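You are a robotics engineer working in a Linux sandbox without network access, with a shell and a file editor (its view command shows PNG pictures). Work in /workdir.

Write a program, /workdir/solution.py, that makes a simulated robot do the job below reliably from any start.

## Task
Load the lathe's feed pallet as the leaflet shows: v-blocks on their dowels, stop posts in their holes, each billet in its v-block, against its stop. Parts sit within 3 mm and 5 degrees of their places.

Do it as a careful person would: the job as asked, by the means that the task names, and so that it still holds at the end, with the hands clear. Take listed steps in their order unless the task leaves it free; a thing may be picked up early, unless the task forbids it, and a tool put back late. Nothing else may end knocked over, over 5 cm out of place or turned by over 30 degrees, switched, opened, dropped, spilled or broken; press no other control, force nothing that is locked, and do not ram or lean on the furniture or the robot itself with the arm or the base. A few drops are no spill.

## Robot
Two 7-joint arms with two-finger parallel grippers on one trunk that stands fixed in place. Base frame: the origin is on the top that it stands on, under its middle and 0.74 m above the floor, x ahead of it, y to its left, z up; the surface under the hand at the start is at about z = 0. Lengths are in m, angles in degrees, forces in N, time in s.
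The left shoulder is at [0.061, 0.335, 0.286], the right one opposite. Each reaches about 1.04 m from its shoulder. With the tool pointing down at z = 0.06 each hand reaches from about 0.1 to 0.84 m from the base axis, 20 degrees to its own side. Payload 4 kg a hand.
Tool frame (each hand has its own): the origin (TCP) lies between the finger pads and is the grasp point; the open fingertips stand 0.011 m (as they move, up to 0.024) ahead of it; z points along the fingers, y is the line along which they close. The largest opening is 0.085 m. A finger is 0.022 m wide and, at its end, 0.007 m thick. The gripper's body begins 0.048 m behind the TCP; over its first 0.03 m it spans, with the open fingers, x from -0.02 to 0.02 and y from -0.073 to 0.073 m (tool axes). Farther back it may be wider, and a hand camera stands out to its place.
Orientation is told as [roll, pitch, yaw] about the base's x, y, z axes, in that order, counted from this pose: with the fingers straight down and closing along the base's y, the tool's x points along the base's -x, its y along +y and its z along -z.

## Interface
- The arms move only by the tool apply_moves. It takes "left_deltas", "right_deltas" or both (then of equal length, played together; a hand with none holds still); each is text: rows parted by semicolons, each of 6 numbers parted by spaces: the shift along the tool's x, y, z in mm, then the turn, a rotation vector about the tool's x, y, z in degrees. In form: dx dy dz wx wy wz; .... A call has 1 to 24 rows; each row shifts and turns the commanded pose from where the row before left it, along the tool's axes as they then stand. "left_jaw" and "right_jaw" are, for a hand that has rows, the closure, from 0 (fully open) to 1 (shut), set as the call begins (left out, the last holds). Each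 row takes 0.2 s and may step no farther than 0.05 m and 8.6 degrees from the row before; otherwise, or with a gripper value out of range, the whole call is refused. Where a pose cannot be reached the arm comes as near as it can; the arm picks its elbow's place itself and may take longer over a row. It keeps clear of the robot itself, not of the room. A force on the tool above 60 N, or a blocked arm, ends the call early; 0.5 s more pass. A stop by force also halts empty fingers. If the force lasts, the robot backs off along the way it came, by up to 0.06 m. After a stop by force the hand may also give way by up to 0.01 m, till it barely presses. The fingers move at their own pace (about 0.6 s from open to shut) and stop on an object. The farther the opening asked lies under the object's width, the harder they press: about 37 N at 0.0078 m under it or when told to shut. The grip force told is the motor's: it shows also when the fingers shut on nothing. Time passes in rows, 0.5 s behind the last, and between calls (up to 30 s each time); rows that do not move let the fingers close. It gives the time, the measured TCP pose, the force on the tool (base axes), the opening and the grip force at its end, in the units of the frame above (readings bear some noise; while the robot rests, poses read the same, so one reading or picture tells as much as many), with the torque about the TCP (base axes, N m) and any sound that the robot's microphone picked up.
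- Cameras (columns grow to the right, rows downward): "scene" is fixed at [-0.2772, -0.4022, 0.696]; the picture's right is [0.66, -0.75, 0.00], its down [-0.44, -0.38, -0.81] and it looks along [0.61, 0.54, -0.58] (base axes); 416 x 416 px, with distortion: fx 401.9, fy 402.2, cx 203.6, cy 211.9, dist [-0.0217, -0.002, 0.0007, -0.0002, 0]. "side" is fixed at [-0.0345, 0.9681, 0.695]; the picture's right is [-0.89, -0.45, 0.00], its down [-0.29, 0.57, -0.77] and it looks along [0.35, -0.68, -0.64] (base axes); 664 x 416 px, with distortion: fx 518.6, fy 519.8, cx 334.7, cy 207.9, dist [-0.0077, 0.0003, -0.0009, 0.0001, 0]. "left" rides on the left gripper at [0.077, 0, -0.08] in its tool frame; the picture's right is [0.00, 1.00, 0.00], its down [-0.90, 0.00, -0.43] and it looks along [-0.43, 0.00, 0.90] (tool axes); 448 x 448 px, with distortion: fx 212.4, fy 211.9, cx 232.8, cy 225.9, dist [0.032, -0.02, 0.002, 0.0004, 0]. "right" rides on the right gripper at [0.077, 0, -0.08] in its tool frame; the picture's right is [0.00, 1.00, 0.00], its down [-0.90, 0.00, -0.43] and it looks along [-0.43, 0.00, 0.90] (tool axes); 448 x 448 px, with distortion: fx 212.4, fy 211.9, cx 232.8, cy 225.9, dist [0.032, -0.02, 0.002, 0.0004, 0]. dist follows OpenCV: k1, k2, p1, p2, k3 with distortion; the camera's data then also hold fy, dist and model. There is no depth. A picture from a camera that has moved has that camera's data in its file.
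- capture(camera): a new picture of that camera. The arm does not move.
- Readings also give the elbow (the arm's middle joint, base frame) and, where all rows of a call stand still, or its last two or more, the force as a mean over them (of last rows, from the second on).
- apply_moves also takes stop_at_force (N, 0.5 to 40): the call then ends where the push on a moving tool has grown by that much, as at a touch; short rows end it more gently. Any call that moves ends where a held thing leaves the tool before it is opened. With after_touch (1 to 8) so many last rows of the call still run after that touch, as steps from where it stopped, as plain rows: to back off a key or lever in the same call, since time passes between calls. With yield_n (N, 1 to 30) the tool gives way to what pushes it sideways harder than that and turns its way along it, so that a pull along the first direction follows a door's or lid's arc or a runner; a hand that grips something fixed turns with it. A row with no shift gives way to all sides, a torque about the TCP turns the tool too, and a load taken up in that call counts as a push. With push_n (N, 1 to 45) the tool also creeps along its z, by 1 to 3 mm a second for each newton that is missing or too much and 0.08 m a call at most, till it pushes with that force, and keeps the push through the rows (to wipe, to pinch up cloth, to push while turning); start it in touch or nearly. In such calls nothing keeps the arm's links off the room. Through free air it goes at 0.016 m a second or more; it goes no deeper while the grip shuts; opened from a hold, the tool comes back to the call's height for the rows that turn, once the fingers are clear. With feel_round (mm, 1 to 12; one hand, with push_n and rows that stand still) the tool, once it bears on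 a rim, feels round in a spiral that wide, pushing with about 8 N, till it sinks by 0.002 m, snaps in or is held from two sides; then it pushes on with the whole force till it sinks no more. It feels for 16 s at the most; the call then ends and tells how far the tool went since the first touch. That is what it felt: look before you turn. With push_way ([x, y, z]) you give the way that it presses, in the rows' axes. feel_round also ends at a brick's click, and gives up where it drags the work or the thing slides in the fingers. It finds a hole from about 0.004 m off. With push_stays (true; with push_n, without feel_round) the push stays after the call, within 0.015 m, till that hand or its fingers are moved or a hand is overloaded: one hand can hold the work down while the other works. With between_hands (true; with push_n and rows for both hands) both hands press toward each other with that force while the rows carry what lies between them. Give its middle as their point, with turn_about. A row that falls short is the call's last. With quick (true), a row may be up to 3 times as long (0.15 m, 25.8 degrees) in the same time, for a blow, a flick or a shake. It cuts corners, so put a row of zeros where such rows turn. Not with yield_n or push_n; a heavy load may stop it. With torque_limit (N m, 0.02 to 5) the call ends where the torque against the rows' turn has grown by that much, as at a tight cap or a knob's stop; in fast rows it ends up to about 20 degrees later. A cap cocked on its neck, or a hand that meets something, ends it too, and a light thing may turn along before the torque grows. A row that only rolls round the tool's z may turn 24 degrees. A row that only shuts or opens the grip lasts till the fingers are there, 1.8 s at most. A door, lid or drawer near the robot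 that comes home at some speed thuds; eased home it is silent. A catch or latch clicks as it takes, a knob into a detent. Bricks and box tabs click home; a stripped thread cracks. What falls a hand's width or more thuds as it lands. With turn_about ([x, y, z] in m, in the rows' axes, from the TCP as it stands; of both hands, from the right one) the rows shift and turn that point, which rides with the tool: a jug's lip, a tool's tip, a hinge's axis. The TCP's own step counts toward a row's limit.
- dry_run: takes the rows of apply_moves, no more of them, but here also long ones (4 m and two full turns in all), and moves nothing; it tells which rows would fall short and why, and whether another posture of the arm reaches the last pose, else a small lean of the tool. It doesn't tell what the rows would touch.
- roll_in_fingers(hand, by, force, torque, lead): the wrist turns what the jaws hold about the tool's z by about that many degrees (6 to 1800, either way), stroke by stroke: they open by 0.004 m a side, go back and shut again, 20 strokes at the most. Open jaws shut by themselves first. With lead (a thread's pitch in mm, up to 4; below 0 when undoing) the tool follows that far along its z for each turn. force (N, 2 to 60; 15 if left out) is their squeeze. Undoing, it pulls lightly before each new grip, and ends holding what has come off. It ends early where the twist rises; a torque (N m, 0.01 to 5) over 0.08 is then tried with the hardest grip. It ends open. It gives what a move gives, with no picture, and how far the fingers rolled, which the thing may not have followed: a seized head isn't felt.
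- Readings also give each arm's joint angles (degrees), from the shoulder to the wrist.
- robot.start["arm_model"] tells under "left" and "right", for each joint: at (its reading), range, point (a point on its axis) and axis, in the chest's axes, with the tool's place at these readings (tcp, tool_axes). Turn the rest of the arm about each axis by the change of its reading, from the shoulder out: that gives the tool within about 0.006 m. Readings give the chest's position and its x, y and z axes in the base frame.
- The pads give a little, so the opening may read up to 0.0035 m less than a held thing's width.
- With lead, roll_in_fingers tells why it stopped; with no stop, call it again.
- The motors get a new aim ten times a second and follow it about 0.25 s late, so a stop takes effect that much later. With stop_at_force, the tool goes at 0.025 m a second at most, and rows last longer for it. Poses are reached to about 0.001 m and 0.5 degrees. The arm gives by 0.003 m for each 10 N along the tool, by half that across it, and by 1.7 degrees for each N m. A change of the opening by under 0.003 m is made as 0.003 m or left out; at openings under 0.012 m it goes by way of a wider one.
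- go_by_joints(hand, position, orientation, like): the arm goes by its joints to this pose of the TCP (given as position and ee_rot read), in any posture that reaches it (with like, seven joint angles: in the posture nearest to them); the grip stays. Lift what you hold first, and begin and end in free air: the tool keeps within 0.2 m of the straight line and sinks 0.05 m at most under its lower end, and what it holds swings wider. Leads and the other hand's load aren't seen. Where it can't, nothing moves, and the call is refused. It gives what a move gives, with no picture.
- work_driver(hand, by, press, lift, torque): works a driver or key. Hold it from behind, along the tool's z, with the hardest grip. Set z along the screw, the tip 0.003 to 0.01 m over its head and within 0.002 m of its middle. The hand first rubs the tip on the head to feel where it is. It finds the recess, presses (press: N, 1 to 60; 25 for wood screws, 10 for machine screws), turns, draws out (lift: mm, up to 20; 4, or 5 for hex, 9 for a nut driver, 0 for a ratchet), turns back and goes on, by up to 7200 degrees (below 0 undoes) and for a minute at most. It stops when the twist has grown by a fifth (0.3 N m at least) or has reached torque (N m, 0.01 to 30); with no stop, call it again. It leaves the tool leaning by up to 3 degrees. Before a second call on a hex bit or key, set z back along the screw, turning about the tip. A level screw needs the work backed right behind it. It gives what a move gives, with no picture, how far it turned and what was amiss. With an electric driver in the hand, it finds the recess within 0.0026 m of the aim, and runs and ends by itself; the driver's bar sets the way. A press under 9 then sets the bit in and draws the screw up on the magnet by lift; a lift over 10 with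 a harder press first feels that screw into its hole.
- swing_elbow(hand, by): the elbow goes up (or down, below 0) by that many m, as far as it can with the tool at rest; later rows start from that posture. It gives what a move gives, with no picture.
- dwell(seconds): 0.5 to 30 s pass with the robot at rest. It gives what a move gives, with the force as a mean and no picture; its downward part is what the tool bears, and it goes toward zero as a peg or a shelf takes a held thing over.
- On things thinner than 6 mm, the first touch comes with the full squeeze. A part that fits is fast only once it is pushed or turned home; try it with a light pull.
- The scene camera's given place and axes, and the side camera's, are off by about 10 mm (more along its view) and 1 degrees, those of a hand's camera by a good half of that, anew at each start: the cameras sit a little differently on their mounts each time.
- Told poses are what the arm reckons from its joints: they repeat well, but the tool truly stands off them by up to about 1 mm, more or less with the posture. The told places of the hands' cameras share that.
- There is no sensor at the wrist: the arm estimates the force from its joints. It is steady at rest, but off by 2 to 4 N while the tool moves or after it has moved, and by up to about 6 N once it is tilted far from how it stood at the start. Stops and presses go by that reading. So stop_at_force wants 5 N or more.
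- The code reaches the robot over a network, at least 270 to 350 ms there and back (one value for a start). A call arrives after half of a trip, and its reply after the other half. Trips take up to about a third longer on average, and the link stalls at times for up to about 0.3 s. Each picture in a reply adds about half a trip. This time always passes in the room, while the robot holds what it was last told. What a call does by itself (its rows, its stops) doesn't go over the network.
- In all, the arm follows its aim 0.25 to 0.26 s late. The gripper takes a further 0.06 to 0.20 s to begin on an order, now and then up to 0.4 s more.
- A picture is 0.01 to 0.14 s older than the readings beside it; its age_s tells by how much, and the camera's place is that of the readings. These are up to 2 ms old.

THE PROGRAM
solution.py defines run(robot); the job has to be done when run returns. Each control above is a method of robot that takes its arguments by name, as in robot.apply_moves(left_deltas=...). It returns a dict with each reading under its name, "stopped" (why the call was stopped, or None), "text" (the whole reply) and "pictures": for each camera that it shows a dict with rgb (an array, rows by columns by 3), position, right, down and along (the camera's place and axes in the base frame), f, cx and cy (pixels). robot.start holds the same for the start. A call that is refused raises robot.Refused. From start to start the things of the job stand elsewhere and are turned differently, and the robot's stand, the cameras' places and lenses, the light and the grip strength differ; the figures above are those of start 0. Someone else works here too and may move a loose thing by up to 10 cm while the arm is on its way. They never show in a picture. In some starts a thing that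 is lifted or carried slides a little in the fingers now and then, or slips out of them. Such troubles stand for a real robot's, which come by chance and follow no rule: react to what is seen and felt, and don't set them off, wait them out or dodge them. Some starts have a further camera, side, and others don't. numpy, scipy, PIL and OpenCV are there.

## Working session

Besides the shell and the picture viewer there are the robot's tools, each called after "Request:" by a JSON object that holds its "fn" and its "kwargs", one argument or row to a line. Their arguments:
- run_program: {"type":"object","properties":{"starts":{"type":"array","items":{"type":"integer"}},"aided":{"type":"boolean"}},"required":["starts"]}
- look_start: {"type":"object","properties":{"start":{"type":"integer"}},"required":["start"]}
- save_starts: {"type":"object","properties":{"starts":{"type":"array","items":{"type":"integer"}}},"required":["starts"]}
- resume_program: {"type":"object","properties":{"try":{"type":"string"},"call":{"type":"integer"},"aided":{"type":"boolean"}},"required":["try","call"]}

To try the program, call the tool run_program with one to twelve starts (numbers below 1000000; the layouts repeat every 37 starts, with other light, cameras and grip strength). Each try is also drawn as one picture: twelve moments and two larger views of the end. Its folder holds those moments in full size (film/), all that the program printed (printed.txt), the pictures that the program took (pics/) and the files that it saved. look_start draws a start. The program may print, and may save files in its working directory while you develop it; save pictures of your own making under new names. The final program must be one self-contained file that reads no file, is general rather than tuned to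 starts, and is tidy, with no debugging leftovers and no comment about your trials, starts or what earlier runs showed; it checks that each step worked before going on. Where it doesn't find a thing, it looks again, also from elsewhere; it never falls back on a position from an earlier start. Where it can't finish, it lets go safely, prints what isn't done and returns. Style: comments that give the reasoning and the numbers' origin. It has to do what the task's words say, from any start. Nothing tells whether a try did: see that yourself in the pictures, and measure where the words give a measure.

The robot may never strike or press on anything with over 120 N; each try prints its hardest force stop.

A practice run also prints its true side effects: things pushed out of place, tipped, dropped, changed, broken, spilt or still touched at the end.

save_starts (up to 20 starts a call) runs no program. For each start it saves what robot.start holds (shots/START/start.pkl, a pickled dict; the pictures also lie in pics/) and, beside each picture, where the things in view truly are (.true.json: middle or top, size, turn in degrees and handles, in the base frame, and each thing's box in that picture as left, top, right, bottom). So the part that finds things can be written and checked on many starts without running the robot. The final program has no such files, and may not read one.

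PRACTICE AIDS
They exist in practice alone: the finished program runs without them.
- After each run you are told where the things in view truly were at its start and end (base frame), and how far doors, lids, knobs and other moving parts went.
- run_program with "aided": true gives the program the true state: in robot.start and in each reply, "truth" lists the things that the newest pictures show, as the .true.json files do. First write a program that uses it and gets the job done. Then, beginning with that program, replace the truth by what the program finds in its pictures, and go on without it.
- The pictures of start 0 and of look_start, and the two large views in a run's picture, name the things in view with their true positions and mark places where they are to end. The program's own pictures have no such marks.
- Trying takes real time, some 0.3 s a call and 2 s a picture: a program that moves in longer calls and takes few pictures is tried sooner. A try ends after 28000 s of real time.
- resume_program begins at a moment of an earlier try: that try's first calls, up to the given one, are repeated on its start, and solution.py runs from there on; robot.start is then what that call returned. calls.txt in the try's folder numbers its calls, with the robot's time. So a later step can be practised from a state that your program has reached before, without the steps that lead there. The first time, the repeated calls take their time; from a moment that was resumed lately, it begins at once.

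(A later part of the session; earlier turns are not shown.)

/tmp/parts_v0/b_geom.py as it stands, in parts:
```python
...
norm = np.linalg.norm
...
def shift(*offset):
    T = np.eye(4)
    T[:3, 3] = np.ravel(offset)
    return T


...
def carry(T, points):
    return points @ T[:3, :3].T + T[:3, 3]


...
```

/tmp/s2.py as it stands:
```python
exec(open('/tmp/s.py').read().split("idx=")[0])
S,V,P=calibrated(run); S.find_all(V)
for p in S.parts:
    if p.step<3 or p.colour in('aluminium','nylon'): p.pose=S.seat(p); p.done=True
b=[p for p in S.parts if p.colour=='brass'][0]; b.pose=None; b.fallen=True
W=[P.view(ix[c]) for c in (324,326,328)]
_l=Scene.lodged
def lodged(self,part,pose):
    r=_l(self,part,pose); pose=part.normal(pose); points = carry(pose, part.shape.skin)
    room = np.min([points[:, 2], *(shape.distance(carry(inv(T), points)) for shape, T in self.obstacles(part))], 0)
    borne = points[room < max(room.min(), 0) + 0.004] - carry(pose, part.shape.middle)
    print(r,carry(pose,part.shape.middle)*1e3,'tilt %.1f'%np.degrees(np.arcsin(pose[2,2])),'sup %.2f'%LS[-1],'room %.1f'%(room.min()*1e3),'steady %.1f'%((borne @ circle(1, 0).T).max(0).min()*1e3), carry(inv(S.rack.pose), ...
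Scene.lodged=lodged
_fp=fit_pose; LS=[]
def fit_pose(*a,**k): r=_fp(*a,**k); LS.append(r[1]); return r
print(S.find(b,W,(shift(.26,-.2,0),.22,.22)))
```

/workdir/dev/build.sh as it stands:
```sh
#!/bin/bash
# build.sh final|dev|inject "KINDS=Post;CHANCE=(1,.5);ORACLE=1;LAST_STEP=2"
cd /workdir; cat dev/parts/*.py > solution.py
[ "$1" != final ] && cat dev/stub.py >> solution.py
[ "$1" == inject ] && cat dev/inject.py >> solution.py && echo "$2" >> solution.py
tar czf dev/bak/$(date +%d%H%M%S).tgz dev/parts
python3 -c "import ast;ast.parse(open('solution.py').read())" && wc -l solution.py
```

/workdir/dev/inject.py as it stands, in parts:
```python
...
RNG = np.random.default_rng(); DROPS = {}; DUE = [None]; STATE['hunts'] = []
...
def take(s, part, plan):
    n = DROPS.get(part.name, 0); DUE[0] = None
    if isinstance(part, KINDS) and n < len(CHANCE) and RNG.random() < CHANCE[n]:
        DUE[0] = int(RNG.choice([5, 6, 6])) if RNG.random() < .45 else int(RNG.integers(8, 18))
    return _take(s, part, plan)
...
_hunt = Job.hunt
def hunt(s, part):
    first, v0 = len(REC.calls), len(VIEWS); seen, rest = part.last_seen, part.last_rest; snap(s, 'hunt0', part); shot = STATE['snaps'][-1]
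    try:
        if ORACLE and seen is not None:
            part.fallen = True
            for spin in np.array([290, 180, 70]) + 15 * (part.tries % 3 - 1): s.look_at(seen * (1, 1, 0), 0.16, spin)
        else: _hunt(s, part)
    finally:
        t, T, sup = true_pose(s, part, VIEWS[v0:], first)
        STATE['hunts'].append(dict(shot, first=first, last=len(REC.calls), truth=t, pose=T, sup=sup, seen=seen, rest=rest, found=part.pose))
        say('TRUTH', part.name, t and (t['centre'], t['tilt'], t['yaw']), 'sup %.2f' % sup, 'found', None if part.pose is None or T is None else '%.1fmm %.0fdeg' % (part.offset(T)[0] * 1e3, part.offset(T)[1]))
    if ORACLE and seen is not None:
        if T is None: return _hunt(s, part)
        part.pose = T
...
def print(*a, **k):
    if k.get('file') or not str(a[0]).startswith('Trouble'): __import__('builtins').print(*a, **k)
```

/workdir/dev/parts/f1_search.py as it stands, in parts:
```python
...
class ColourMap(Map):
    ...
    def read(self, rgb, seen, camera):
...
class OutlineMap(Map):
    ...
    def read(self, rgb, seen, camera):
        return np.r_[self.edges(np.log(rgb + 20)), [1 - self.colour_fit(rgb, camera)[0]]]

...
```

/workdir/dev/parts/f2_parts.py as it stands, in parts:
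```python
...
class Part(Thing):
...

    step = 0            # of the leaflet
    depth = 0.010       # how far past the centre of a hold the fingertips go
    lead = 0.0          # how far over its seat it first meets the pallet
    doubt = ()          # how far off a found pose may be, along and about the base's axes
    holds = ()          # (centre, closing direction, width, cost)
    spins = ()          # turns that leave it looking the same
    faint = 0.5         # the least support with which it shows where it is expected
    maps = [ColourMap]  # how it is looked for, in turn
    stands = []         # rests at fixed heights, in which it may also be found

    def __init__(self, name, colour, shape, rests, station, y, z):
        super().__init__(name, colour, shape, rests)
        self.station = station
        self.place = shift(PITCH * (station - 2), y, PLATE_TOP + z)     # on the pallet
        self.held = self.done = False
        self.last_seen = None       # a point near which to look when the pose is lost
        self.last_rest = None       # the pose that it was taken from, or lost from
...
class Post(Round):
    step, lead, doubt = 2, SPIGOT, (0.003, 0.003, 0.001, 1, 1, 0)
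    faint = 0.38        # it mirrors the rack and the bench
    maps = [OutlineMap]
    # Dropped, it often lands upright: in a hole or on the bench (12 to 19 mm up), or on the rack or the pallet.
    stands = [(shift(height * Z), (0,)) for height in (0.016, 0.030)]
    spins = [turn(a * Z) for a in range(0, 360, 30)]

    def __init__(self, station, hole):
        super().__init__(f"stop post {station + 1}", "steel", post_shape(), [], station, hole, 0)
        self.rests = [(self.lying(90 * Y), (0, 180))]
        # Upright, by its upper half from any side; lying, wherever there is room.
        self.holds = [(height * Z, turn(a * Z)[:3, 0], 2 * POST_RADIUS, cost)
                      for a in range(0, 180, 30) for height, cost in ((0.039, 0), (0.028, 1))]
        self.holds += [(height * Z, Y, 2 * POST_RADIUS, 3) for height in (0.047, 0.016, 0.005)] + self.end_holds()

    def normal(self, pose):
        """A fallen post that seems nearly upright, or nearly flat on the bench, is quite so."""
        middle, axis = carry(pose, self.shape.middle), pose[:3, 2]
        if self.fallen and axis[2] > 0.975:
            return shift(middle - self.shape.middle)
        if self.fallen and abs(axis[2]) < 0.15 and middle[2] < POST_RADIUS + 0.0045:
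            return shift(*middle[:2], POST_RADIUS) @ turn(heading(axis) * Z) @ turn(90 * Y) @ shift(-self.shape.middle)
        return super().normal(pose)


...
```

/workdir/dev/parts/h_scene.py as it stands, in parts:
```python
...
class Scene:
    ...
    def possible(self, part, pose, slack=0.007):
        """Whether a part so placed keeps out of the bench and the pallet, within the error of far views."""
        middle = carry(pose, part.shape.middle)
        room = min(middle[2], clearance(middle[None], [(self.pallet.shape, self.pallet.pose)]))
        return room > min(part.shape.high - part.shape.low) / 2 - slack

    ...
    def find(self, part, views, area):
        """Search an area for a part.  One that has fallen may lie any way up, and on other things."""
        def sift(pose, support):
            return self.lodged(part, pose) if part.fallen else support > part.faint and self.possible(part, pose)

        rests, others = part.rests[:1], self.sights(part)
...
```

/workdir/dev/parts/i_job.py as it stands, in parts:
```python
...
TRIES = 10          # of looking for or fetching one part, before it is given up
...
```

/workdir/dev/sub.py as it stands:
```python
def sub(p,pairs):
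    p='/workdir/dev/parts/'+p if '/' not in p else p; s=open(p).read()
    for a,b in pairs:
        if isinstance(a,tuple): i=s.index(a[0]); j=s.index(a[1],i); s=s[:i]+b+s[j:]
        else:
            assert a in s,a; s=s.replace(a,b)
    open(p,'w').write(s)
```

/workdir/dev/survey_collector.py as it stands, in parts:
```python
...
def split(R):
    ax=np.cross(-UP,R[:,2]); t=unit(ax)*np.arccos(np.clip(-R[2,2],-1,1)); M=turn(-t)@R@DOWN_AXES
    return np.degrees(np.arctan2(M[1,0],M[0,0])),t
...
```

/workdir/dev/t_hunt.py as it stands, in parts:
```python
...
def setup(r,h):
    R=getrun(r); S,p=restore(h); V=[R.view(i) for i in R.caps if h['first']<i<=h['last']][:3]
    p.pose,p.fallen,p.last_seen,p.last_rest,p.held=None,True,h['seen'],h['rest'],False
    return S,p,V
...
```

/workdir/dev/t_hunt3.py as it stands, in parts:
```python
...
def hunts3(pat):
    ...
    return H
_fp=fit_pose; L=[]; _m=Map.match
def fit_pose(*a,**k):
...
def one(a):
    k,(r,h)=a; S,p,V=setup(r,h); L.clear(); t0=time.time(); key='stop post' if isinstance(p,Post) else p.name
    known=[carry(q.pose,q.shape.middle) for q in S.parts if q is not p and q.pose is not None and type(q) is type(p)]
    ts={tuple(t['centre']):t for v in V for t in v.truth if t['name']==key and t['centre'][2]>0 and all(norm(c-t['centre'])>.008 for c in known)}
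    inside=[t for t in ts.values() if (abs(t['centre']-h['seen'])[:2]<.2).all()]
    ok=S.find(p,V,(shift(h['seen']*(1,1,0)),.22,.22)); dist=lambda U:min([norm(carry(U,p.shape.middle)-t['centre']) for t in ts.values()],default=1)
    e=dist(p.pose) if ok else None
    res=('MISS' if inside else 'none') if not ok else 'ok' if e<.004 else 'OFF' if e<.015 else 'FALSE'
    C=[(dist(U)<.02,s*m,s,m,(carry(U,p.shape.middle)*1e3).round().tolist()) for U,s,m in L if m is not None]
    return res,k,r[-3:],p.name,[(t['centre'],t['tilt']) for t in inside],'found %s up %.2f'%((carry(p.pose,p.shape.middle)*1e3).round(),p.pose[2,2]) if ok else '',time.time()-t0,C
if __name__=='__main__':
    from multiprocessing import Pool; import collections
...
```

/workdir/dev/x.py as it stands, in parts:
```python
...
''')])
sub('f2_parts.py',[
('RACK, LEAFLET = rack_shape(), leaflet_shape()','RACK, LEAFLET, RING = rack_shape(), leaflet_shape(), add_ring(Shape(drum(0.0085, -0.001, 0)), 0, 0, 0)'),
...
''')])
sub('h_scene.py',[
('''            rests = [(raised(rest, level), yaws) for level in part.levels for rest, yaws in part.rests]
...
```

```bash
cd /workdir; cat > dev/t_lodge.py <<'E'
# supports of all candidates in the hunts, by truth and by lodged()
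exec(open('/workdir/dev/t_hunt3.py').read().split("_fp=fit_pose")[0])
_fp=fit_pose; L=[]
def fit_pose(*a,**k):
    r=_fp(*a,**k); L.append((r[0],r[1],len(a[0]))); return r
def one(a):
    k,(r,h)=a; S,p,V=setup(r,h); L.clear(); key='stop post' if isinstance(p,Post) else p.name
    ts={tuple(t['centre']):t for v in V for t in v.truth if t['name']==key and t['centre'][2]>0}
    S.measure=lambda *a:1
    S.find(p,V,(shift(h['seen']*(1,1,0)),.22,.22)); p.pose=None
    dist=lambda U:min([norm(carry(U,p.shape.middle)-t['centre']) for t in ts.values()],default=1)
    return [(k,r[-3:],dist(U),s,n,S.lodged(p,U),S.possible(p,U,.003),*carry(U,p.shape.middle)) for U,s,n in L if s>.5]
if __name__=='__main__':
    from multiprocessing import Pool
    H=list(enumerate(hunts3(sys.argv[1])))[::int(sys.argv[2])]
    with Pool(2) as P: A=sum(P.map(one,H,2),[])
    pickle.dump(A,open('/tmp/lodge.pkl','wb'))
    for name,f in (('true lodged',lambda a:a[2]<.005 and a[5]),('true not lodged',lambda a:a[2]<.005 and not a[5]),('near, not lodged',lambda a:.005<a[2]<.03 and not a[5] and a[6]),('false not lodged',lambda a:a[2]>.03 and not a[5] and a[6])):
        s=np.array([a[3] for a in A if f(a)]); print(name,len(s),np.percentile(s,(10,50,90,100)) if len(s) else '')
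    for a in sorted([a for a in A if not a[5] and a[6] and a[2]>.005],key=lambda a:-a[3])[:25]: print(a[:2],'%.0fmm sup %.2f n %d'%(a[2]*1e3,a[3],a[4]),np.round(a[7:],3))
E
time timeout 570 python3 dev/t_lodge.py '035_*' 1
```

```text
true lodged 118 [0.55 0.65 0.74 0.79]
true not lodged 2 [0.53 0.57 0.6  0.61]
near, not lodged 23 [0.51 0.54 0.62 0.65]
false not lodged 100 [0.51 0.55 0.65 0.72]
(9, '447') 93mm sup 0.72 n 1 [0.26 0.23 0.04]
(9, '447') 93mm sup 0.70 n 1 [0.26 0.23 0.04]
(17, '452') 181mm sup 0.69 n 1 [0.28 0.04 0.05]
(9, '447') 74mm sup 0.67 n 2 [0.26 0.21 0.06]
(7, '447') 112mm sup 0.67 n 3 [ 0.32 -0.14  0.03]
(25, '452') 346mm sup 0.66 n 2 [ 0.44 -0.3   0.03]
(8, '447') 196mm sup 0.66 n 1 [0.27 0.12 0.05]
(16, '452') 107mm sup 0.66 n 2 [ 0.49 -0.18  0.01]
(17, '452') 172mm sup 0.65 n 1 [0.29 0.07 0.05]
(8, '447') 196mm sup 0.65 n 1 [0.27 0.12 0.05]
(31, '456') 138mm sup 0.65 n 2 [ 0.32 -0.01  0.04]
(43, '467') 9mm sup 0.65 n 3 [0.32 0.29 0.03]
(48, '473') 5mm sup 0.65 n 3 [0.53 0.22 0.01]
(55, '478') 147mm sup 0.64 n 1 [0.28 0.05 0.04]
(35, '461') 99mm sup 0.64 n 1 [0.36 0.07 0.05]
(35, '461') 99mm sup 0.64 n 1 [0.37 0.07 0.05]
(57, '478') 76mm sup 0.63 n 2 [0.27 0.06 0.04]
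(45, '473') 6mm sup 0.62 n 3 [0.44 0.2  0.01]
(27, '456') 137mm sup 0.62 n 3 [ 0.31 -0.01  0.04]
(27, '456') 137mm sup 0.62 n 3 [ 0.31 -0.01  0.04]
(16, '452') 101mm sup 0.62 n 2 [ 0.49 -0.17  0.01]
(15, '447') 297mm sup 0.62 n 1 [ 0.41 -0.09  0.03]
(31, '456') 142mm sup 0.61 n 2 [ 0.32 -0.02  0.04]
(18, '452') 201mm sup 0.61 n 1 [ 0.32 -0.21  0.05]
(7, '447') 112mm sup 0.61 n 3 [ 0.32 -0.14  0.03]
real	5m15.894s
user	10m16.018s
sys	0m2.469s
```

```bash
cd /workdir; python3 - <<'E'
exec(open('dev/sub.py').read())
sub('h_scene.py',[("""            return self.lodged(part, pose) if part.fallen else support > part.faint and self.possible(part, pose)
""","""            return (part.fallen and self.lodged(part, pose)
                    or support > (part.plain if part.fallen else part.faint) and self.possible(part, pose))
""")])
sub('f2_parts.py',[("""    maps = [ColourMap]  # how it is looked for, in turn
""","""    plain = 0.55        # and with which it is believed to lie where nothing is known to bear it
    maps = [ColourMap]  # how it is looked for, in turn
"""),("""    faint = 0.38        # it mirrors the rack and the bench
""","""    faint = 0.38        # it mirrors the rack and the bench
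    plain = 0.75        # it is so small that the edges of other things can look much like it
""")])
s=open('dev/inject.py').read()
s=s.replace("if isinstance(part, KINDS) and n < len(CHANCE) and RNG.random() < CHANCE[n]:","if n < len(CHANCE[type(part)]) and RNG.random() < CHANCE[type(part)][n]:")
s=s.replace("""        else: _hunt(s, part)
    finally:""","""        else: _hunt(s, part)
    except Trouble:
        part.tries = TRIES; raise
    finally:""")
open('dev/inject.py','w').write(s)
E
python3 /tmp/s2.py | tail -1; dev/build.sh inject "CHANCE={Block:(.35,),Post:(),Billet:(.85,)};ORACLE=0;LAST_STEP=4"
```

```text
True
2164 solution.py
```

Request:
{"fn": "run_program", "kwargs": {
  "starts": [481,485,489,493,497,501,505,509,513,517],
  "aided": true
}}

```text
start 481: the program ran to its end; ended at 1236 s after 535 calls; force stops 0; side effects: none; picture: runs/037_start481/film.png
truly, at the start (base frame, m): pallet plate middle [0.226, 0.211, 0.015], turned -93.0 degrees; blue v-block middle [0.459, 0.549, 0.017], turned -5.0 degrees; stop post middle [0.465, 0.288, 0.038], turned -90.0 degrees; aluminium billet middle [0.38, -0.11, 0.034], turned -90.0 degrees; green v-block middle [0.382, 0.645, 0.013], turned -13.0 degrees; stop post middle [0.465, 0.244, 0.038], turned -90.0 degrees; copper billet middle [0.51, -0.001, 0.014], turned -122.0 degrees; red v-block middle [0.591, 0.589, 0.016], turned -19.0 degrees; stop post middle [0.465, 0.2, 0.038], turned -90.0 degrees; nylon billet middle [0.256, -0.11, 0.031], turned -90.0 degrees; yellow v-block middle [0.263, 0.466, 0.014], turned -79.0 degrees; stop post middle [0.465, 0.156, 0.038], turned -90.0 degrees; steel billet middle [0.47, -0.241, 0.016], turned 100.0 degrees; white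 v-block middle [0.455, 0.393, 0.012], turned 30.0 degrees; stop post middle [0.465, 0.112, 0.038], turned -90.0 degrees; brass billet middle [0.318, -0.11, 0.022], turned -90.0 degrees
truly, at the end (base frame, m): pallet plate middle [0.226, 0.211, 0.015], turned -93.0 degrees; blue v-block middle [0.231, 0.363, 0.036], turned 88.0 degrees; stop post middle [0.284, 0.056, 0.039], turned -33.0 degrees; aluminium billet middle [0.232, 0.362, 0.065], turned 178.0 degrees; green v-block middle [0.227, 0.287, 0.032], turned 87.0 degrees; stop post middle [0.268, 0.132, 0.039], turned 177.0 degrees; copper billet middle [0.228, 0.287, 0.053], turned 177.0 degrees; red v-block middle [0.223, 0.211, 0.035], turned 87.0 degrees; stop post middle [0.291, 0.207, 0.039], turned -153.0 degrees; nylon billet middle [0.223, 0.211, 0.061], turned 177.0 degrees; yellow v-block middle [0.219, 0.135, 0.033], turned -93.0 degrees; stop post middle [0.276, 0.284, 0.039], turned 176.0 degrees; steel billet middle [0.22, 0.135, 0.056], turned 177.0 degrees; white v-block middle [0.215, 0.059, 0.031], turned 87.0 degrees; stop post middle [0.3, 0.359, 0.039], turned -94.0 degrees; brass billet middle [0.216, 0.059, 0.051], turned 177.0 degrees
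The pallet is loaded.

start 485: the program ran to its end; ended at 1130 s after 511 calls; force stops 0; side effects: none; picture: runs/037_start485/film.png
truly, at the start (base frame, m): pallet plate middle [0.277, 0.112, 0.015], turned 102.0 degrees; blue v-block middle [0.401, 0.385, 0.017], turned -72.0 degrees; stop post middle [0.465, 0.188, 0.038], turned -90.0 degrees; aluminium billet middle [0.38, -0.21, 0.034], turned -90.0 degrees; green v-block middle [0.384, 0.559, 0.013], turned -26.0 degrees; stop post middle [0.465, 0.144, 0.038], turned -90.0 degrees; copper billet middle [0.473, -0.108, 0.014], turned -14.0 degrees; red v-block middle [0.513, 0.468, 0.016], turned -71.0 degrees; stop post middle [0.465, 0.1, 0.038], turned -90.0 degrees; nylon billet middle [0.256, -0.21, 0.031], turned -90.0 degrees; yellow v-block middle [0.183, 0.387, 0.014], turned 177.0 degrees; stop post middle [0.465, 0.056, 0.038], turned -90.0 degrees; steel billet middle [0.664, -0.193, 0.016], turned -135.0 degrees; white v-block middle [0.491, 0.276, 0.012], turned 125.0 degrees; stop post middle [0.465, 0.012, 0.038], turned -90.0 degrees; brass billet middle [0.318, -0.21, 0.022], turned -90.0 degrees
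truly, at the end (base frame, m): pallet plate middle [0.277, 0.112, 0.015], turned 102.0 degrees; blue v-block middle [0.312, -0.035, 0.036], turned -78.0 degrees; stop post middle [0.18, 0.247, 0.039], turned 43.0 degrees; aluminium billet middle [0.311, -0.036, 0.065], turned -168.0 degrees; green v-block middle [0.296, 0.038, 0.032], turned -78.0 degrees; stop post middle [0.216, 0.178, 0.039], turned 13.0 degrees; copper billet middle [0.296, 0.038, 0.053], turned 12.0 degrees; red v-block middle [0.28, 0.113, 0.035], turned -78.0 degrees; stop post middle [0.213, 0.099, 0.039], turned 164.0 degrees; nylon billet middle [0.28, 0.113, 0.061], turned -168.0 degrees; yellow v-block middle [0.264, 0.188, 0.033], turned 102.0 degrees; stop post middle [0.248, 0.029, 0.039], turned 132.0 degrees; steel billet middle [0.263, 0.187, 0.055], turned 12.0 degrees; white v-block middle [0.248, 0.262, 0.031], turned 102.0 degrees; stop post middle [0.244, -0.05, 0.039], turned 72.0 degrees; brass billet middle [0.247, 0.262, 0.051], turned -168.0 degrees
The pallet is loaded.

start 489: the program ran to its end; ended at 1128 s after 513 calls; force stops 0; side effects: none; picture: runs/037_start489/film.png
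truly, at the start (base frame, m): pallet plate middle [0.248, -0.018, 0.015], turned 71.0 degrees; blue v-block middle [0.557, 0.279, 0.017], turned 52.0 degrees; stop post middle [0.465, 0.088, 0.038], turned -90.0 degrees; aluminium billet middle [0.38, -0.31, 0.034], turned -90.0 degrees; green v-block middle [0.451, 0.355, 0.013], turned -71.0 degrees; stop post middle [0.465, 0.044, 0.038], turned -90.0 degrees; copper billet middle [0.442, -0.31, 0.024], turned -90.0 degrees; red v-block middle [0.625, 0.388, 0.016], turned 162.0 degrees; stop post middle [0.465, 0.0, 0.038], turned -90.0 degrees; nylon billet middle [0.256, -0.31, 0.031], turned -90.0 degrees; yellow v-block middle [0.332, 0.315, 0.014], turned 50.0 degrees; stop post middle [0.465, -0.044, 0.038], turned -90.0 degrees; steel billet middle [0.504, -0.176, 0.016], turned 93.0 degrees; white v-block middle [0.441, 0.223, 0.012], turned 1.0 degrees; stop post middle [0.465, -0.088, 0.038], turned -90.0 degrees; brass billet middle [0.318, -0.31, 0.022], turned -90.0 degrees
truly, at the end (base frame, m): pallet plate middle [0.248, -0.018, 0.015], turned 71.0 degrees; blue v-block middle [0.2, -0.162, 0.036], turned 71.0 degrees; stop post middle [0.236, 0.147, 0.039], turned -79.0 degrees; aluminium billet middle [0.2, -0.162, 0.065], turned -19.0 degrees; green v-block middle [0.225, -0.091, 0.032], turned -109.0 degrees; stop post middle [0.23, 0.069, 0.039], turned -50.0 degrees; copper billet middle [0.225, -0.091, 0.053], turned 161.0 degrees; red v-block middle [0.25, -0.019, 0.035], turned -109.0 degrees; stop post middle [0.186, 0.004, 0.039], turned 161.0 degrees; nylon billet middle [0.25, -0.019, 0.061], turned 161.0 degrees; yellow v-block middle [0.276, 0.054, 0.033], turned 71.0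 degrees; stop post middle [0.18, -0.075, 0.039], turned -19.0 degrees; steel billet middle [0.275, 0.054, 0.056], turned 161.0 degrees; white v-block middle [0.3, 0.125, 0.031], turned 71.0 degrees; stop post middle [0.135, -0.14, 0.039], turned -19.0 degrees; brass billet middle [0.3, 0.125, 0.051], turned -19.0 degrees
The pallet is loaded.

start 493: the program ran to its end; ended at 1101 s after 508 calls; force stops 0; side effects: none; picture: runs/037_start493/film.png
truly, at the start (base frame, m): pallet plate middle [0.293, 0.124, 0.015], turned -84.0 degrees; blue v-block middle [0.52, 0.38, 0.017], turned -87.0 degrees; stop post middle [0.465, 0.188, 0.038], turned -90.0 degrees; aluminium billet middle [0.38, -0.21, 0.034], turned -90.0 degrees; green v-block middle [0.364, 0.609, 0.013], turned -105.0 degrees; stop post middle [0.465, 0.144, 0.038], turned -90.0 degrees; copper billet middle [0.442, -0.21, 0.024], turned -90.0 degrees; red v-block middle [0.538, 0.458, 0.016], turned -73.0 degrees; stop post middle [0.465, 0.1, 0.038], turned -90.0 degrees; nylon billet middle [0.127, -0.11, 0.02], turned 37.0 degrees; yellow v-block middle [0.298, 0.451, 0.014], turned -84.0 degrees; stop post middle [0.465, 0.056, 0.038], turned -90.0 degrees; steel billet middle [0.471, -0.098, 0.016], turned -108.0 degrees; white v-block middle [0.456, 0.284, 0.012], turned 5.0 degrees; stop post middle [0.465, 0.012, 0.038], turned -90.0 degrees; brass billet middle [0.318, -0.21, 0.022], turned -90.0 degrees
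truly, at the end (base frame, m): pallet plate middle [0.293, 0.124, 0.015], turned -84.0 degrees; blue v-block middle [0.274, 0.275, 0.036], turned -84.0 degrees; stop post middle [0.375, -0.021, 0.039], turned -114.0 degrees; aluminium billet middle [0.274, 0.275, 0.065], turned -174.0 degrees; green v-block middle [0.283, 0.199, 0.032], turned -84.0 degrees; stop post middle [0.347, 0.053, 0.039], turned -114.0 degrees; copper billet middle [0.282, 0.199, 0.053], turned -174.0 degrees; red v-block middle [0.291, 0.123, 0.035], turned -84.0 degrees; stop post middle [0.359, 0.131, 0.039], turned -144.0 degrees; nylon billet middle [0.291, 0.123, 0.061], turned -174.0 degrees; yellow v-block middle [0.299, 0.047, 0.033], turned -84.0 degrees; stop post middle [0.331, 0.204, 0.039], turned -143.0 degrees; steel billet middle [0.298, 0.047, 0.056], turned -174.0 degrees; white v-block middle [0.307, -0.028, 0.031], turned -84.0 degrees; stop post middle [0.342, 0.282, 0.039], turned 66.0 degrees; brass billet middle [0.308, -0.028, 0.051], turned -174.0 degrees
The pallet is loaded.

start 497: the program ran to its end; ended at 1548 s after 618 calls; force stops 0; side effects: none; picture: runs/037_start497/film.png
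truly, at the start (base frame, m): pallet plate middle [0.286, 0.211, 0.015], turned 80.0 degrees; blue v-block middle [0.423, 0.503, 0.017], turned -64.0 degrees; stop post middle [0.465, 0.288, 0.038], turned -90.0 degrees; aluminium billet middle [0.38, -0.11, 0.034], turned -90.0 degrees; green v-block middle [0.321, 0.616, 0.013], turned -65.0 degrees; stop post middle [0.465, 0.244, 0.038], turned -90.0 degrees; copper billet middle [0.439, -0.222, 0.014], turned -170.0 degrees; red v-block middle [0.557, 0.545, 0.016], turned -174.0 degrees; stop post middle [0.465, 0.2, 0.038], turned -90.0 degrees; nylon billet middle [0.256, -0.11, 0.031], turned -90.0 degrees; yellow v-block middle [0.2, 0.506, 0.014], turned 87.0 degrees; stop post middle [0.465, 0.156, 0.038], turned -90.0 degrees; steel billet middle [0.634, -0.088, 0.016], turned 87.0 degrees; white v-block middle [0.495, 0.381, 0.012], turned -36.0 degrees; stop post middle [0.465, 0.112, 0.038], turned -90.0 degrees; brass billet middle [0.318, -0.11, 0.022], turned -90.0 degrees
truly, at the end (base frame, m): pallet plate middle [0.286, 0.211, 0.015], turned 80.0 degrees; blue v-block middle [0.263, 0.06, 0.036], turned -100.0 degrees; stop post middle [0.247, 0.372, 0.039], turned -70.0 degrees; aluminium billet middle [0.264, 0.06, 0.065], turned -10.0 degrees; green v-block middle [0.276, 0.135, 0.032], turned -100.0 degrees; stop post middle [0.253, 0.293, 0.039], turned 41.0 degrees; copper billet middle [0.276, 0.135, 0.053], turned 170.0 degrees; red v-block middle [0.289, 0.21, 0.035], turned 81.0 degrees; stop post middle [0.221, 0.222, 0.039], turned -9.0 degrees; nylon billet middle [0.288, 0.21, 0.061], turned -9.0 degrees; yellow v-block middle [0.302, 0.285, 0.033], turned -99.0 degrees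; stop post middle [0.228, 0.143, 0.039], turned -40.0 degrees; steel billet middle [0.784, -0.162, 0.015], turned 90.0 degrees; white v-block middle [0.314, 0.36, 0.031], turned -100.0 degrees; stop post middle [0.196, 0.072, 0.039], turned 171.0 degrees; brass billet middle [0.314, 0.36, 0.051], turned -10.0 degrees
Not done: steel billet

start 501: the program ran to its end; ended at 1353 s after 570 calls; force stops 0; side effects: none; picture: runs/037_start501/film.png
truly, at the start (base frame, m): pallet plate middle [0.297, 0.067, 0.015], turned -93.0 degrees; blue v-block middle [0.41, 0.399, 0.017], turned -157.0 degrees; stop post middle [0.465, 0.188, 0.038], turned -90.0 degrees; aluminium billet middle [0.38, -0.21, 0.034], turned -90.0 degrees; green v-block middle [0.319, 0.48, 0.013], turned 95.0 degrees; stop post middle [0.465, 0.144, 0.038], turned -90.0 degrees; copper billet middle [0.455, -0.071, 0.014], turned 157.0 degrees; red v-block middle [0.577, 0.453, 0.016], turned 34.0 degrees; stop post middle [0.465, 0.1, 0.038], turned -90.0 degrees; nylon billet middle [0.256, -0.21, 0.031], turned -90.0 degrees; yellow v-block middle [0.257, 0.344, 0.014], turned -25.0 degrees; stop post middle [0.465, 0.056, 0.038], turned -90.0 degrees; steel billet middle [0.587, -0.237, 0.016], turned -144.0 degrees; white v-block middle [0.456, 0.29, 0.012], turned 180.0 degrees; stop post middle [0.465, 0.012, 0.038], turned -90.0 degrees; brass billet middle [0.318, -0.21, 0.022], turned -90.0 degrees
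truly, at the end (base frame, m): pallet plate middle [0.297, 0.067, 0.015], turned -93.0 degrees; blue v-block middle [0.302, 0.22, 0.036], turned -93.0 degrees; stop post middle [0.356, -0.088, 0.039], turned 178.0 degrees; aluminium billet middle [0.303, 0.22, 0.065], turned 177.0 degrees; green v-block middle [0.298, 0.144, 0.032], turned 87.0 degrees; stop post middle [0.34, -0.011, 0.039], turned 178.0 degrees; copper billet middle [0.3, 0.143, 0.053], turned -3.0 degrees; red v-block middle [0.294, 0.067, 0.035], turned -94.0 degrees; stop post middle [0.363, 0.064, 0.039], turned 177.0 degrees; nylon billet middle [0.295, 0.067, 0.061], turned 176.0 degrees; yellow v-block middle [0.29, -0.008, 0.033], turned 87.0 degrees; stop post middle [0.348, 0.141, 0.039], turned 28.0 degrees; steel billet middle [0.292, -0.008, 0.056], turned 177.0 degrees; white v-block middle [0.287, -0.085, 0.031], turned -92.0 degrees; stop post middle [0.371, 0.216, 0.039], turned -124.0 degrees; brass billet middle [0.288, -0.085, 0.051], turned -2.0 degrees
The pallet is loaded.

start 505: the program ran to its end; ended at 776 s after 244 calls; force stops 0; side effects: none; picture: runs/037_start505/film.png
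truly, at the start (base frame, m): pallet plate middle [0.223, 0.166, 0.015], turned -86.0 degrees; blue v-block middle [0.478, 0.399, 0.017], turned -97.0 degrees; stop post middle [0.415, 0.238, 0.038], turned -90.0 degrees; aluminium billet middle [0.33, -0.16, 0.034], turned -90.0 degrees; green v-block middle [0.286, 0.541, 0.013], turned -1.0 degrees; stop post middle [0.415, 0.194, 0.038], turned -90.0 degrees; copper billet middle [0.392, -0.16, 0.024], turned -90.0 degrees; red v-block middle [0.44, 0.551, 0.016], turned 47.0 degrees; stop post middle [0.415, 0.15, 0.038], turned -90.0 degrees; nylon billet middle [0.126, -0.18, 0.02], turned 130.0 degrees; yellow v-block middle [0.143, 0.426, 0.014], turned 166.0 degrees; stop post middle [0.415, 0.106, 0.038], turned -90.0 degrees; steel billet middle [0.454, -0.206, 0.023], turned -92.0 degrees; white v-block middle [0.413, 0.313, 0.012], turned -161.0 degrees; stop post middle [0.415, 0.062, 0.038], turned -90.0 degrees; brass billet middle [0.247, -0.135, 0.021], turned 78.0 degrees
truly, at the end (base frame, m): 
Not done: white v-block, stop post 1, stop post 2, stop post 3, stop post 4, stop post 5, aluminium billet, nylon billet, brass billet, copper billet, steel billet

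start 509: the program ran to its end; ended at 1013 s after 484 calls; force stops 0; side effects: none; picture: runs/037_start509/film.png
truly, at the start (base frame, m): pallet plate middle [0.264, 0.1, 0.015], turned 111.0 degrees; blue v-block middle [0.436, 0.406, 0.017], turned -76.0 degrees; stop post middle [0.465, 0.188, 0.038], turned -90.0 degrees; aluminium billet middle [0.38, -0.21, 0.034], turned -90.0 degrees; green v-block middle [0.358, 0.504, 0.013], turned -45.0 degrees; stop post middle [0.465, 0.144, 0.038], turned -90.0 degrees; copper billet middle [0.415, -0.325, 0.014], turned -163.0 degrees; red v-block middle [0.476, 0.521, 0.016], turned 126.0 degrees; stop post middle [0.465, 0.1, 0.038], turned -90.0 degrees; nylon billet middle [0.203, -0.253, 0.02], turned 146.0 degrees; yellow v-block middle [0.242, 0.38, 0.014], turned -79.0 degrees; stop post middle [0.465, 0.056, 0.038], turned -90.0 degrees; steel billet middle [0.529, -0.186, 0.026], turned -91.0 degrees; white v-block middle [0.471, 0.307, 0.012], turned -5.0 degrees; stop post middle [0.465, 0.012, 0.038], turned -90.0 degrees; brass billet middle [0.318, -0.21, 0.022], turned -90.0 degrees
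truly, at the end (base frame, m): pallet plate middle [0.264, 0.1, 0.015], turned 111.0 degrees; blue v-block middle [0.322, -0.041, 0.036], turned -69.0 degrees; stop post middle [0.147, 0.217, 0.039], turned 142.0 degrees; aluminium billet middle [0.322, -0.041, 0.065], turned -159.0 degrees; green v-block middle [0.294, 0.03, 0.032], turned -69.0 degrees; stop post middle [0.194, 0.154, 0.039], turned 52.0 degrees; copper billet middle [0.294, 0.03, 0.053], turned -159.0 degrees; red v-block middle [0.267, 0.1, 0.035], turned 111.0 degrees; stop post middle [0.203, 0.076, 0.039], turned 23.0 degrees; nylon billet middle [0.267, 0.1, 0.061], turned 21.0 degrees; yellow v-block middle [0.239, 0.171, 0.033], turned -69.0 degrees; stop post middle [0.249, 0.012, 0.039], turned 21.0 degrees; steel billet middle [0.239, 0.171, 0.055], turned -159.0 degrees; white v-block middle [0.212, 0.243, 0.031], turned -69.0 degrees; stop post middle [0.258, -0.066, 0.039], turned 172.0 degrees; brass billet middle [0.21, 0.242, 0.051], turned 21.0 degrees
The pallet is loaded.

start 513: the program ran to its end; ended at 1573 s after 642 calls; force stops 0; side effects: none; picture: runs/037_start513/film.png
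truly, at the start (base frame, m): pallet plate middle [0.313, 0.1, 0.015], turned -90.0 degrees; blue v-block middle [0.484, 0.383, 0.017], turned -97.0 degrees; stop post middle [0.465, 0.188, 0.038], turned -90.0 degrees; aluminium billet middle [0.38, -0.21, 0.034], turned -90.0 degrees; green v-block middle [0.382, 0.36, 0.013], turned -173.0 degrees; stop post middle [0.465, 0.144, 0.038], turned -90.0 degrees; copper billet middle [0.462, -0.121, 0.014], turned 50.0 degrees; red v-block middle [0.46, 0.499, 0.016], turned -19.0 degrees; stop post middle [0.465, 0.1, 0.038], turned -90.0 degrees; nylon billet middle [0.184, -0.167, 0.02], turned 34.0 degrees; yellow v-block middle [0.155, 0.262, 0.014], turned 176.0 degrees; stop post middle [0.465, 0.056, 0.038], turned -90.0 degrees; steel billet middle [0.555, -0.291, 0.016], turned -163.0 degrees; white v-block middle [0.522, 0.263, 0.012], turned 180.0 degrees; stop post middle [0.465, 0.012, 0.038], turned -90.0 degrees; brass billet middle [0.318, -0.232, 0.022], turned -90.0 degrees
truly, at the end (base frame, m): pallet plate middle [0.313, 0.1, 0.015], turned -90.0 degrees; blue v-block middle [0.31, 0.252, 0.036], turned -90.0 degrees; stop post middle [0.379, -0.052, 0.039], turned -120.0 degrees; aluminium billet middle [0.311, 0.252, 0.065], turned 0.0 degrees; green v-block middle [0.31, 0.176, 0.032], turned 90.0 degrees; stop post middle [0.359, 0.024, 0.039], turned -90.0 degrees; copper billet middle [0.311, 0.176, 0.053], turned -180.0 degrees; red v-block middle [0.31, 0.1, 0.035], turned -90.0 degrees; stop post middle [0.379, 0.1, 0.039], turned -90.0 degrees; nylon billet middle [0.311, 0.1, 0.061], turned 180.0 degrees; yellow v-block middle [0.31, 0.024, 0.033], turned -90.0 degrees;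 stop post middle [0.359, 0.176, 0.039], turned -91.0 degrees; steel billet middle [0.311, 0.024, 0.055], turned 0.0 degrees; white v-block middle [0.31, -0.051, 0.031], turned 90.0 degrees; stop post middle [0.379, 0.252, 0.039], turned 120.0 degrees; brass billet middle [0.311, -0.051, 0.051], turned 0.0 degrees
The pallet is loaded.

start 517: the program ran to its end; ended at 1190 s after 551 calls; force stops 0; side effects: none; picture: runs/037_start517/film.png
truly, at the start (base frame, m): pallet plate middle [0.306, 0.063, 0.015], turned -90.0 degrees; blue v-block middle [0.471, 0.376, 0.017], turned -94.0 degrees; stop post middle [0.465, 0.188, 0.038], turned -90.0 degrees; aluminium billet middle [0.38, -0.21, 0.034], turned -90.0 degrees; green v-block middle [0.246, 0.502, 0.013], turned 122.0 degrees; stop post middle [0.465, 0.144, 0.038], turned -90.0 degrees; copper billet middle [0.469, -0.097, 0.014], turned -46.0 degrees; red v-block middle [0.377, 0.459, 0.016], turned 9.0 degrees; stop post middle [0.465, 0.1, 0.038], turned -90.0 degrees; nylon billet middle [0.187, -0.246, 0.02], turned -107.0 degrees; yellow v-block middle [0.273, 0.362, 0.014], turned -160.0 degrees; stop post middle [0.465, 0.056, 0.038], turned -90.0 degrees; steel billet middle [0.504, -0.21, 0.027], turned -90.0 degrees; white v-block middle [0.455, 0.269, 0.012], turned 145.0 degrees; stop post middle [0.465, 0.012, 0.038], turned -90.0 degrees; brass billet middle [0.318, -0.21, 0.022], turned -90.0 degrees
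truly, at the end (base frame, m): pallet plate middle [0.306, 0.063, 0.015], turned -90.0 degrees; blue v-block middle [0.303, 0.215, 0.036], turned -90.0 degrees; stop post middle [0.373, -0.089, 0.039], turned 179.0 degrees; aluminium billet middle [0.304, 0.215, 0.065], turned -180.0 degrees; green v-block middle [0.304, 0.139, 0.032], turned -90.0 degrees; stop post middle [0.352, -0.013, 0.039], turned -180.0 degrees; copper billet middle [0.305, 0.139, 0.053], turned -180.0 degrees; red v-block middle [0.303, 0.063, 0.035], turned -90.0 degrees; stop post middle [0.372, 0.063, 0.039], turned -180.0 degrees; nylon billet middle [0.304, 0.063, 0.061], turned 0.0 degrees; yellow v-block middle [0.304, -0.013, 0.033], turned -90.0 degrees; stop post middle [0.353, 0.139, 0.039], turned 31.0 degrees; steel billet middle [0.304, -0.013, 0.056], turned -180.0 degrees; white v-block middle [0.304, -0.089, 0.031], turned -90.0 degrees; stop post middle [0.372, 0.215, 0.039], turned -121.0 degrees; brass billet middle [0.305, -0.089, 0.051], turned -180.0 degrees
The pallet is loaded.
```

```bash
cd /workdir; for d in runs/037_*; do echo "== $d $(grep -c LETGO $d/log.txt) drops, $(grep -c HUNT $d/log.txt) hunts"; grep -E 'TROUBLE|DRAG|ASIDE|NOT SEATED|Traceback|FEEL' $d/log.txt | grep -v 'let go' | cut -c1-130; done
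```

```text
== runs/037_start481 7 drops, 7 hunts
== runs/037_start485 6 drops, 6 hunts
== runs/037_start489 6 drops, 6 hunts
== runs/037_start493 6 drops, 6 hunts
496 1066s NOT SEATED steel billet 2.9mm 0.5deg
== runs/037_start497 5 drops, 11 hunts
142 328s TROUBLE the left hand was stopped in row 5 (left hand): the held thing left the tool; the commanded pose is now the measu
157 391s TROUBLE lifting the yellow v-block, the hand was stopped in row 7 (left hand): the held thing left the tool; the commande
497 1109s TROUBLE the steel billet is not where it was
531 1235s TROUBLE the steel billet is not where it was
564 1353s TROUBLE the steel billet is not where it was
586 1431s TROUBLE the steel billet is not where it was
616 1534s TROUBLE the steel billet is not where it was
== runs/037_start501 7 drops, 9 hunts
167 415s TROUBLE the left hand was stopped in row 5 (left hand): the held thing left the tool; the commanded pose is now the measu
394 953s TROUBLE lifting the nylon billet, the hand was stopped in row 7 (left hand): the held thing left the tool; the commanded 
564 1333s NOT SEATED copper billet 2.1mm 2.6deg
== runs/037_start505 2 drops, 6 hunts
157 411s DRAG white v-block (-12.6 -38.0 0.0)
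173 488s DRAG white v-block (-28.1 -28.5 0.0)
211 615s DRAG white v-block (36.8 -15.6 0.0)
225 686s DRAG white v-block (39.5 -6.1 0.0)
240 761s DRAG white v-block (-32.0 24.0 0.0)
== runs/037_start509 5 drops, 5 hunts
== runs/037_start513 7 drops, 11 hunts
109 328s TROUBLE the white v-block is not where it was
157 486s TROUBLE the left hand was stopped in row 7 (left hand): the held thing left the tool; the commanded pose is now the measu
197 637s TROUBLE the right hand was stopped in row 24 (right hand): the held thing left the tool; the commanded pose is now the me
== runs/037_start517 6 drops, 6 hunts
426 923s NOT SEATED brass billet 2.2mm 0.7deg
428 926s NOT SEATED brass billet 2.2mm 0.6deg
479 1031s ASIDE copper billet
```

```bash
cd /workdir; awk '$1>=470' runs/037_start497/log.txt | cut -c1-170 | head -90
```

```text
472 1036s pallet 0.77 moved(-0.3 -0.6 -0.1)0.1deg err(0.3 -0.5 0.4) tilt 0
472 1036s refit copper billet 0.77 moved(-0.3 -0.8 -0.9)0.3deg err(0.3 -0.1 -0.6) tilt 3
472 1036s stopgap copper billet guess 0.0 seen 0.2 sup 0.76 err(0.6 -0.1 0.1) tilt 3
472 1036s SEATED copper billet 0.8mm 0.4deg
472 1036s plan steel billet 1.35 right [0.59, 19.09, 0.04, 7.62, -2.43, 72.33] (0.032, np.float64(0.048), None, None)
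476 1051s search steel billet 0.25 (629.1 -89.7 20.6) up(-1.0 0.0 0.0) err(-4.9 -1.7 4.6) tilt 0
476 1051s GONE steel billet
476 1051s plan steel billet 1.22 right [0.62, 22.89, 0.04, 0.0, 0.0, 64.61] (0.032, np.float64(0.048), None, None)
478 1054s search steel billet 0.26 (629.3 -89.7 20.7) up(-1.0 0.0 0.0) err(-4.7 -1.7 4.7) tilt 0
480 1057s search steel billet 0.22 None 
480 1057s search steel billet 0.16 (631.1 -89.9 21.1) up(-1.0 0.0 0.0) err(-2.9 -1.9 5.1) tilt 0
480 1057s refit steel billet 0.66 moved(2.9 1.3 -5.7)0.9deg err(-2.0 -0.5 -1.2) tilt 0
480 1057s plan steel billet 1.11 right [0.62, 22.89, 0.03, 0.0, 0.0, 64.07] (0.032, np.float64(0.048), None, None)
482 1062s guarded free off (0.0 0.5 0.5) 0.1deg F (-0.2 -1.1 0.4)
483 1064s shut gap 31.9 F (0.5 -1.7 0.6) 26.2
487 1072s LETGO steel billet (524.1 -132.7 140.4)
487 1072s TROUBLE the right hand was let go: the held thing left the tool
488 1073s HUNT steel billet
495 1091s search steel billet 0.24 (343.1 32.8 41.8) up(-1.0 -0.0 0.1) err(-440.9 194.8 26.8) tilt 174
495 1091s refit steel billet 0.71 moved(0.1 0.3 0.0)0.3deg err(-440.8 195.1 26.8) tilt 174
495 1091s TRUTH steel billet ([0.784, -0.162, 0.015], 174, 90.0) sup 0.68 found 482.5mm 17deg
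495 1091s plan steel billet 9.09 right [0.43, 50.58, 0.05, 2.15, -5.2, 112.43] (np.float64(0.08), np.float64(0.0853), True, None)
497 1109s search steel billet 0.22 None 
497 1109s search steel billet 0.13 None 
497 1109s GONE steel billet
497 1109s TROUBLE the steel billet is not where it was
497 1109s HUNT steel billet
504 1128s search steel billet 0.22 None 
504 1128s search steel billet 0.13 None 
511 1154s search steel billet 0.22 None 
511 1154s search steel billet 0.13 None 
518 1182s search steel billet 0.22 None 
518 1182s search steel billet 0.13 None 
525 1204s search steel billet 0.26 (758.3 -125.3 51.3) up(-1.0 0.0 -0.0) err(-25.7 36.7 36.3) tilt 174
525 1204s refit steel billet 0.59 moved(-2.1 -2.1 1.8)9.5deg err(-27.9 34.6 38.1) tilt 174
525 1204s TRUTH steel billet ([0.784, -0.162, 0.015], 174, 90.0) sup 0.44 found 58.6mm 7deg
525 1204s plan steel billet 14.87 left [0.71, -45.88, 0.06, 36.54, -21.25, 51.93] (np.float64(0.08), np.float64(0.0853), True, None)
531 1235s search steel billet 0.22 None 
531 1235s search steel billet 0.13 None 
531 1235s GONE steel billet
531 1235s TROUBLE the steel billet is not where it was
532 1238s HUNT steel billet
545 1286s search steel billet 0.22 None 
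545 1286s search steel billet 0.13 None 
554 1316s search steel billet 0.22 None 
554 1316s search steel billet 0.13 None 
562 1342s search steel billet 0.25 (388.0 123.7 55.0) up(-1.0 -0.0 0.1) err(-396.0 285.7 40.0) tilt 174
562 1342s refit steel billet 0.61 moved(-4.6 -1.5 8.5)3.4deg err(-400.6 284.2 48.5) tilt 174
562 1342s TRUTH steel billet ([0.784, -0.162, 0.015], 174, 90.0) sup 0.49 found 492.8mm 10deg
562 1342s plan steel billet 1.49 right [0.56, 54.43, 0.08, -0.0, -0.0, 204.74] (0.032, np.float64(0.048), None, None)
564 1353s search steel billet 0.22 None 
564 1353s search steel billet 0.13 None 
564 1353s GONE steel billet
564 1353s TROUBLE the steel billet is not where it was
564 1353s HUNT steel billet
570 1370s search steel billet 0.22 None 
570 1370s search steel billet 0.13 None 
577 1396s search steel billet 0.22 None 
577 1396s search steel billet 0.13 None 
584 1422s search steel billet 0.29 (736.6 -112.7 67.2) up(-1.0 -0.0 -0.1) err(-47.4 49.3 52.2) tilt 174
584 1422s refit steel billet 0.78 moved(8.1 0.2 0.7)0.2deg err(-39.3 49.5 52.8) tilt 174
584 1422s TRUTH steel billet ([0.784, -0.162, 0.015], 174, 90.0) sup 0.53 found 82.5mm 12deg
584 1422s plan steel billet 4.71 right [0.65, 24.94, 0.09, -16.16, -10.91, 57.42] (0.032, np.float64(0.048), None, None)
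586 1431s search steel billet 0.22 None 
586 1431s search steel billet 0.13 None 
586 1431s GONE steel billet
586 1431s TROUBLE the steel billet is not where it was
586 1431s HUNT steel billet
596 1465s search steel billet 0.22 None 
596 1465s search steel billet 0.13 None 
605 1494s search steel billet 0.22 None 
605 1494s search steel billet 0.13 None 
613 1520s search steel billet 0.24 (401.9 167.0 64.9) up(-1.0 -0.0 0.1) err(-382.1 329.0 49.9) tilt 174
613 1520s refit steel billet 0.53 moved(3.0 4.2 2.3)7.1deg err(-379.1 333.1 52.2) tilt 174
613 1520s TRUTH steel billet ([0.784, -0.162, 0.015], 174, 90.0) sup 0.50 found 507.5mm 10deg
613 1520s plan steel billet 1.55 right [0.57, 53.49, 0.08, 3.68, -7.11, 207.36] (0.032, np.float64(0.048), None, None)
616 1534s search steel billet 0.22 None 
616 1534s search steel billet 0.13 None 
616 1534s GONE steel billet
616 1534s TROUBLE the steel billet is not where it was
618 1548s cpu 272
```

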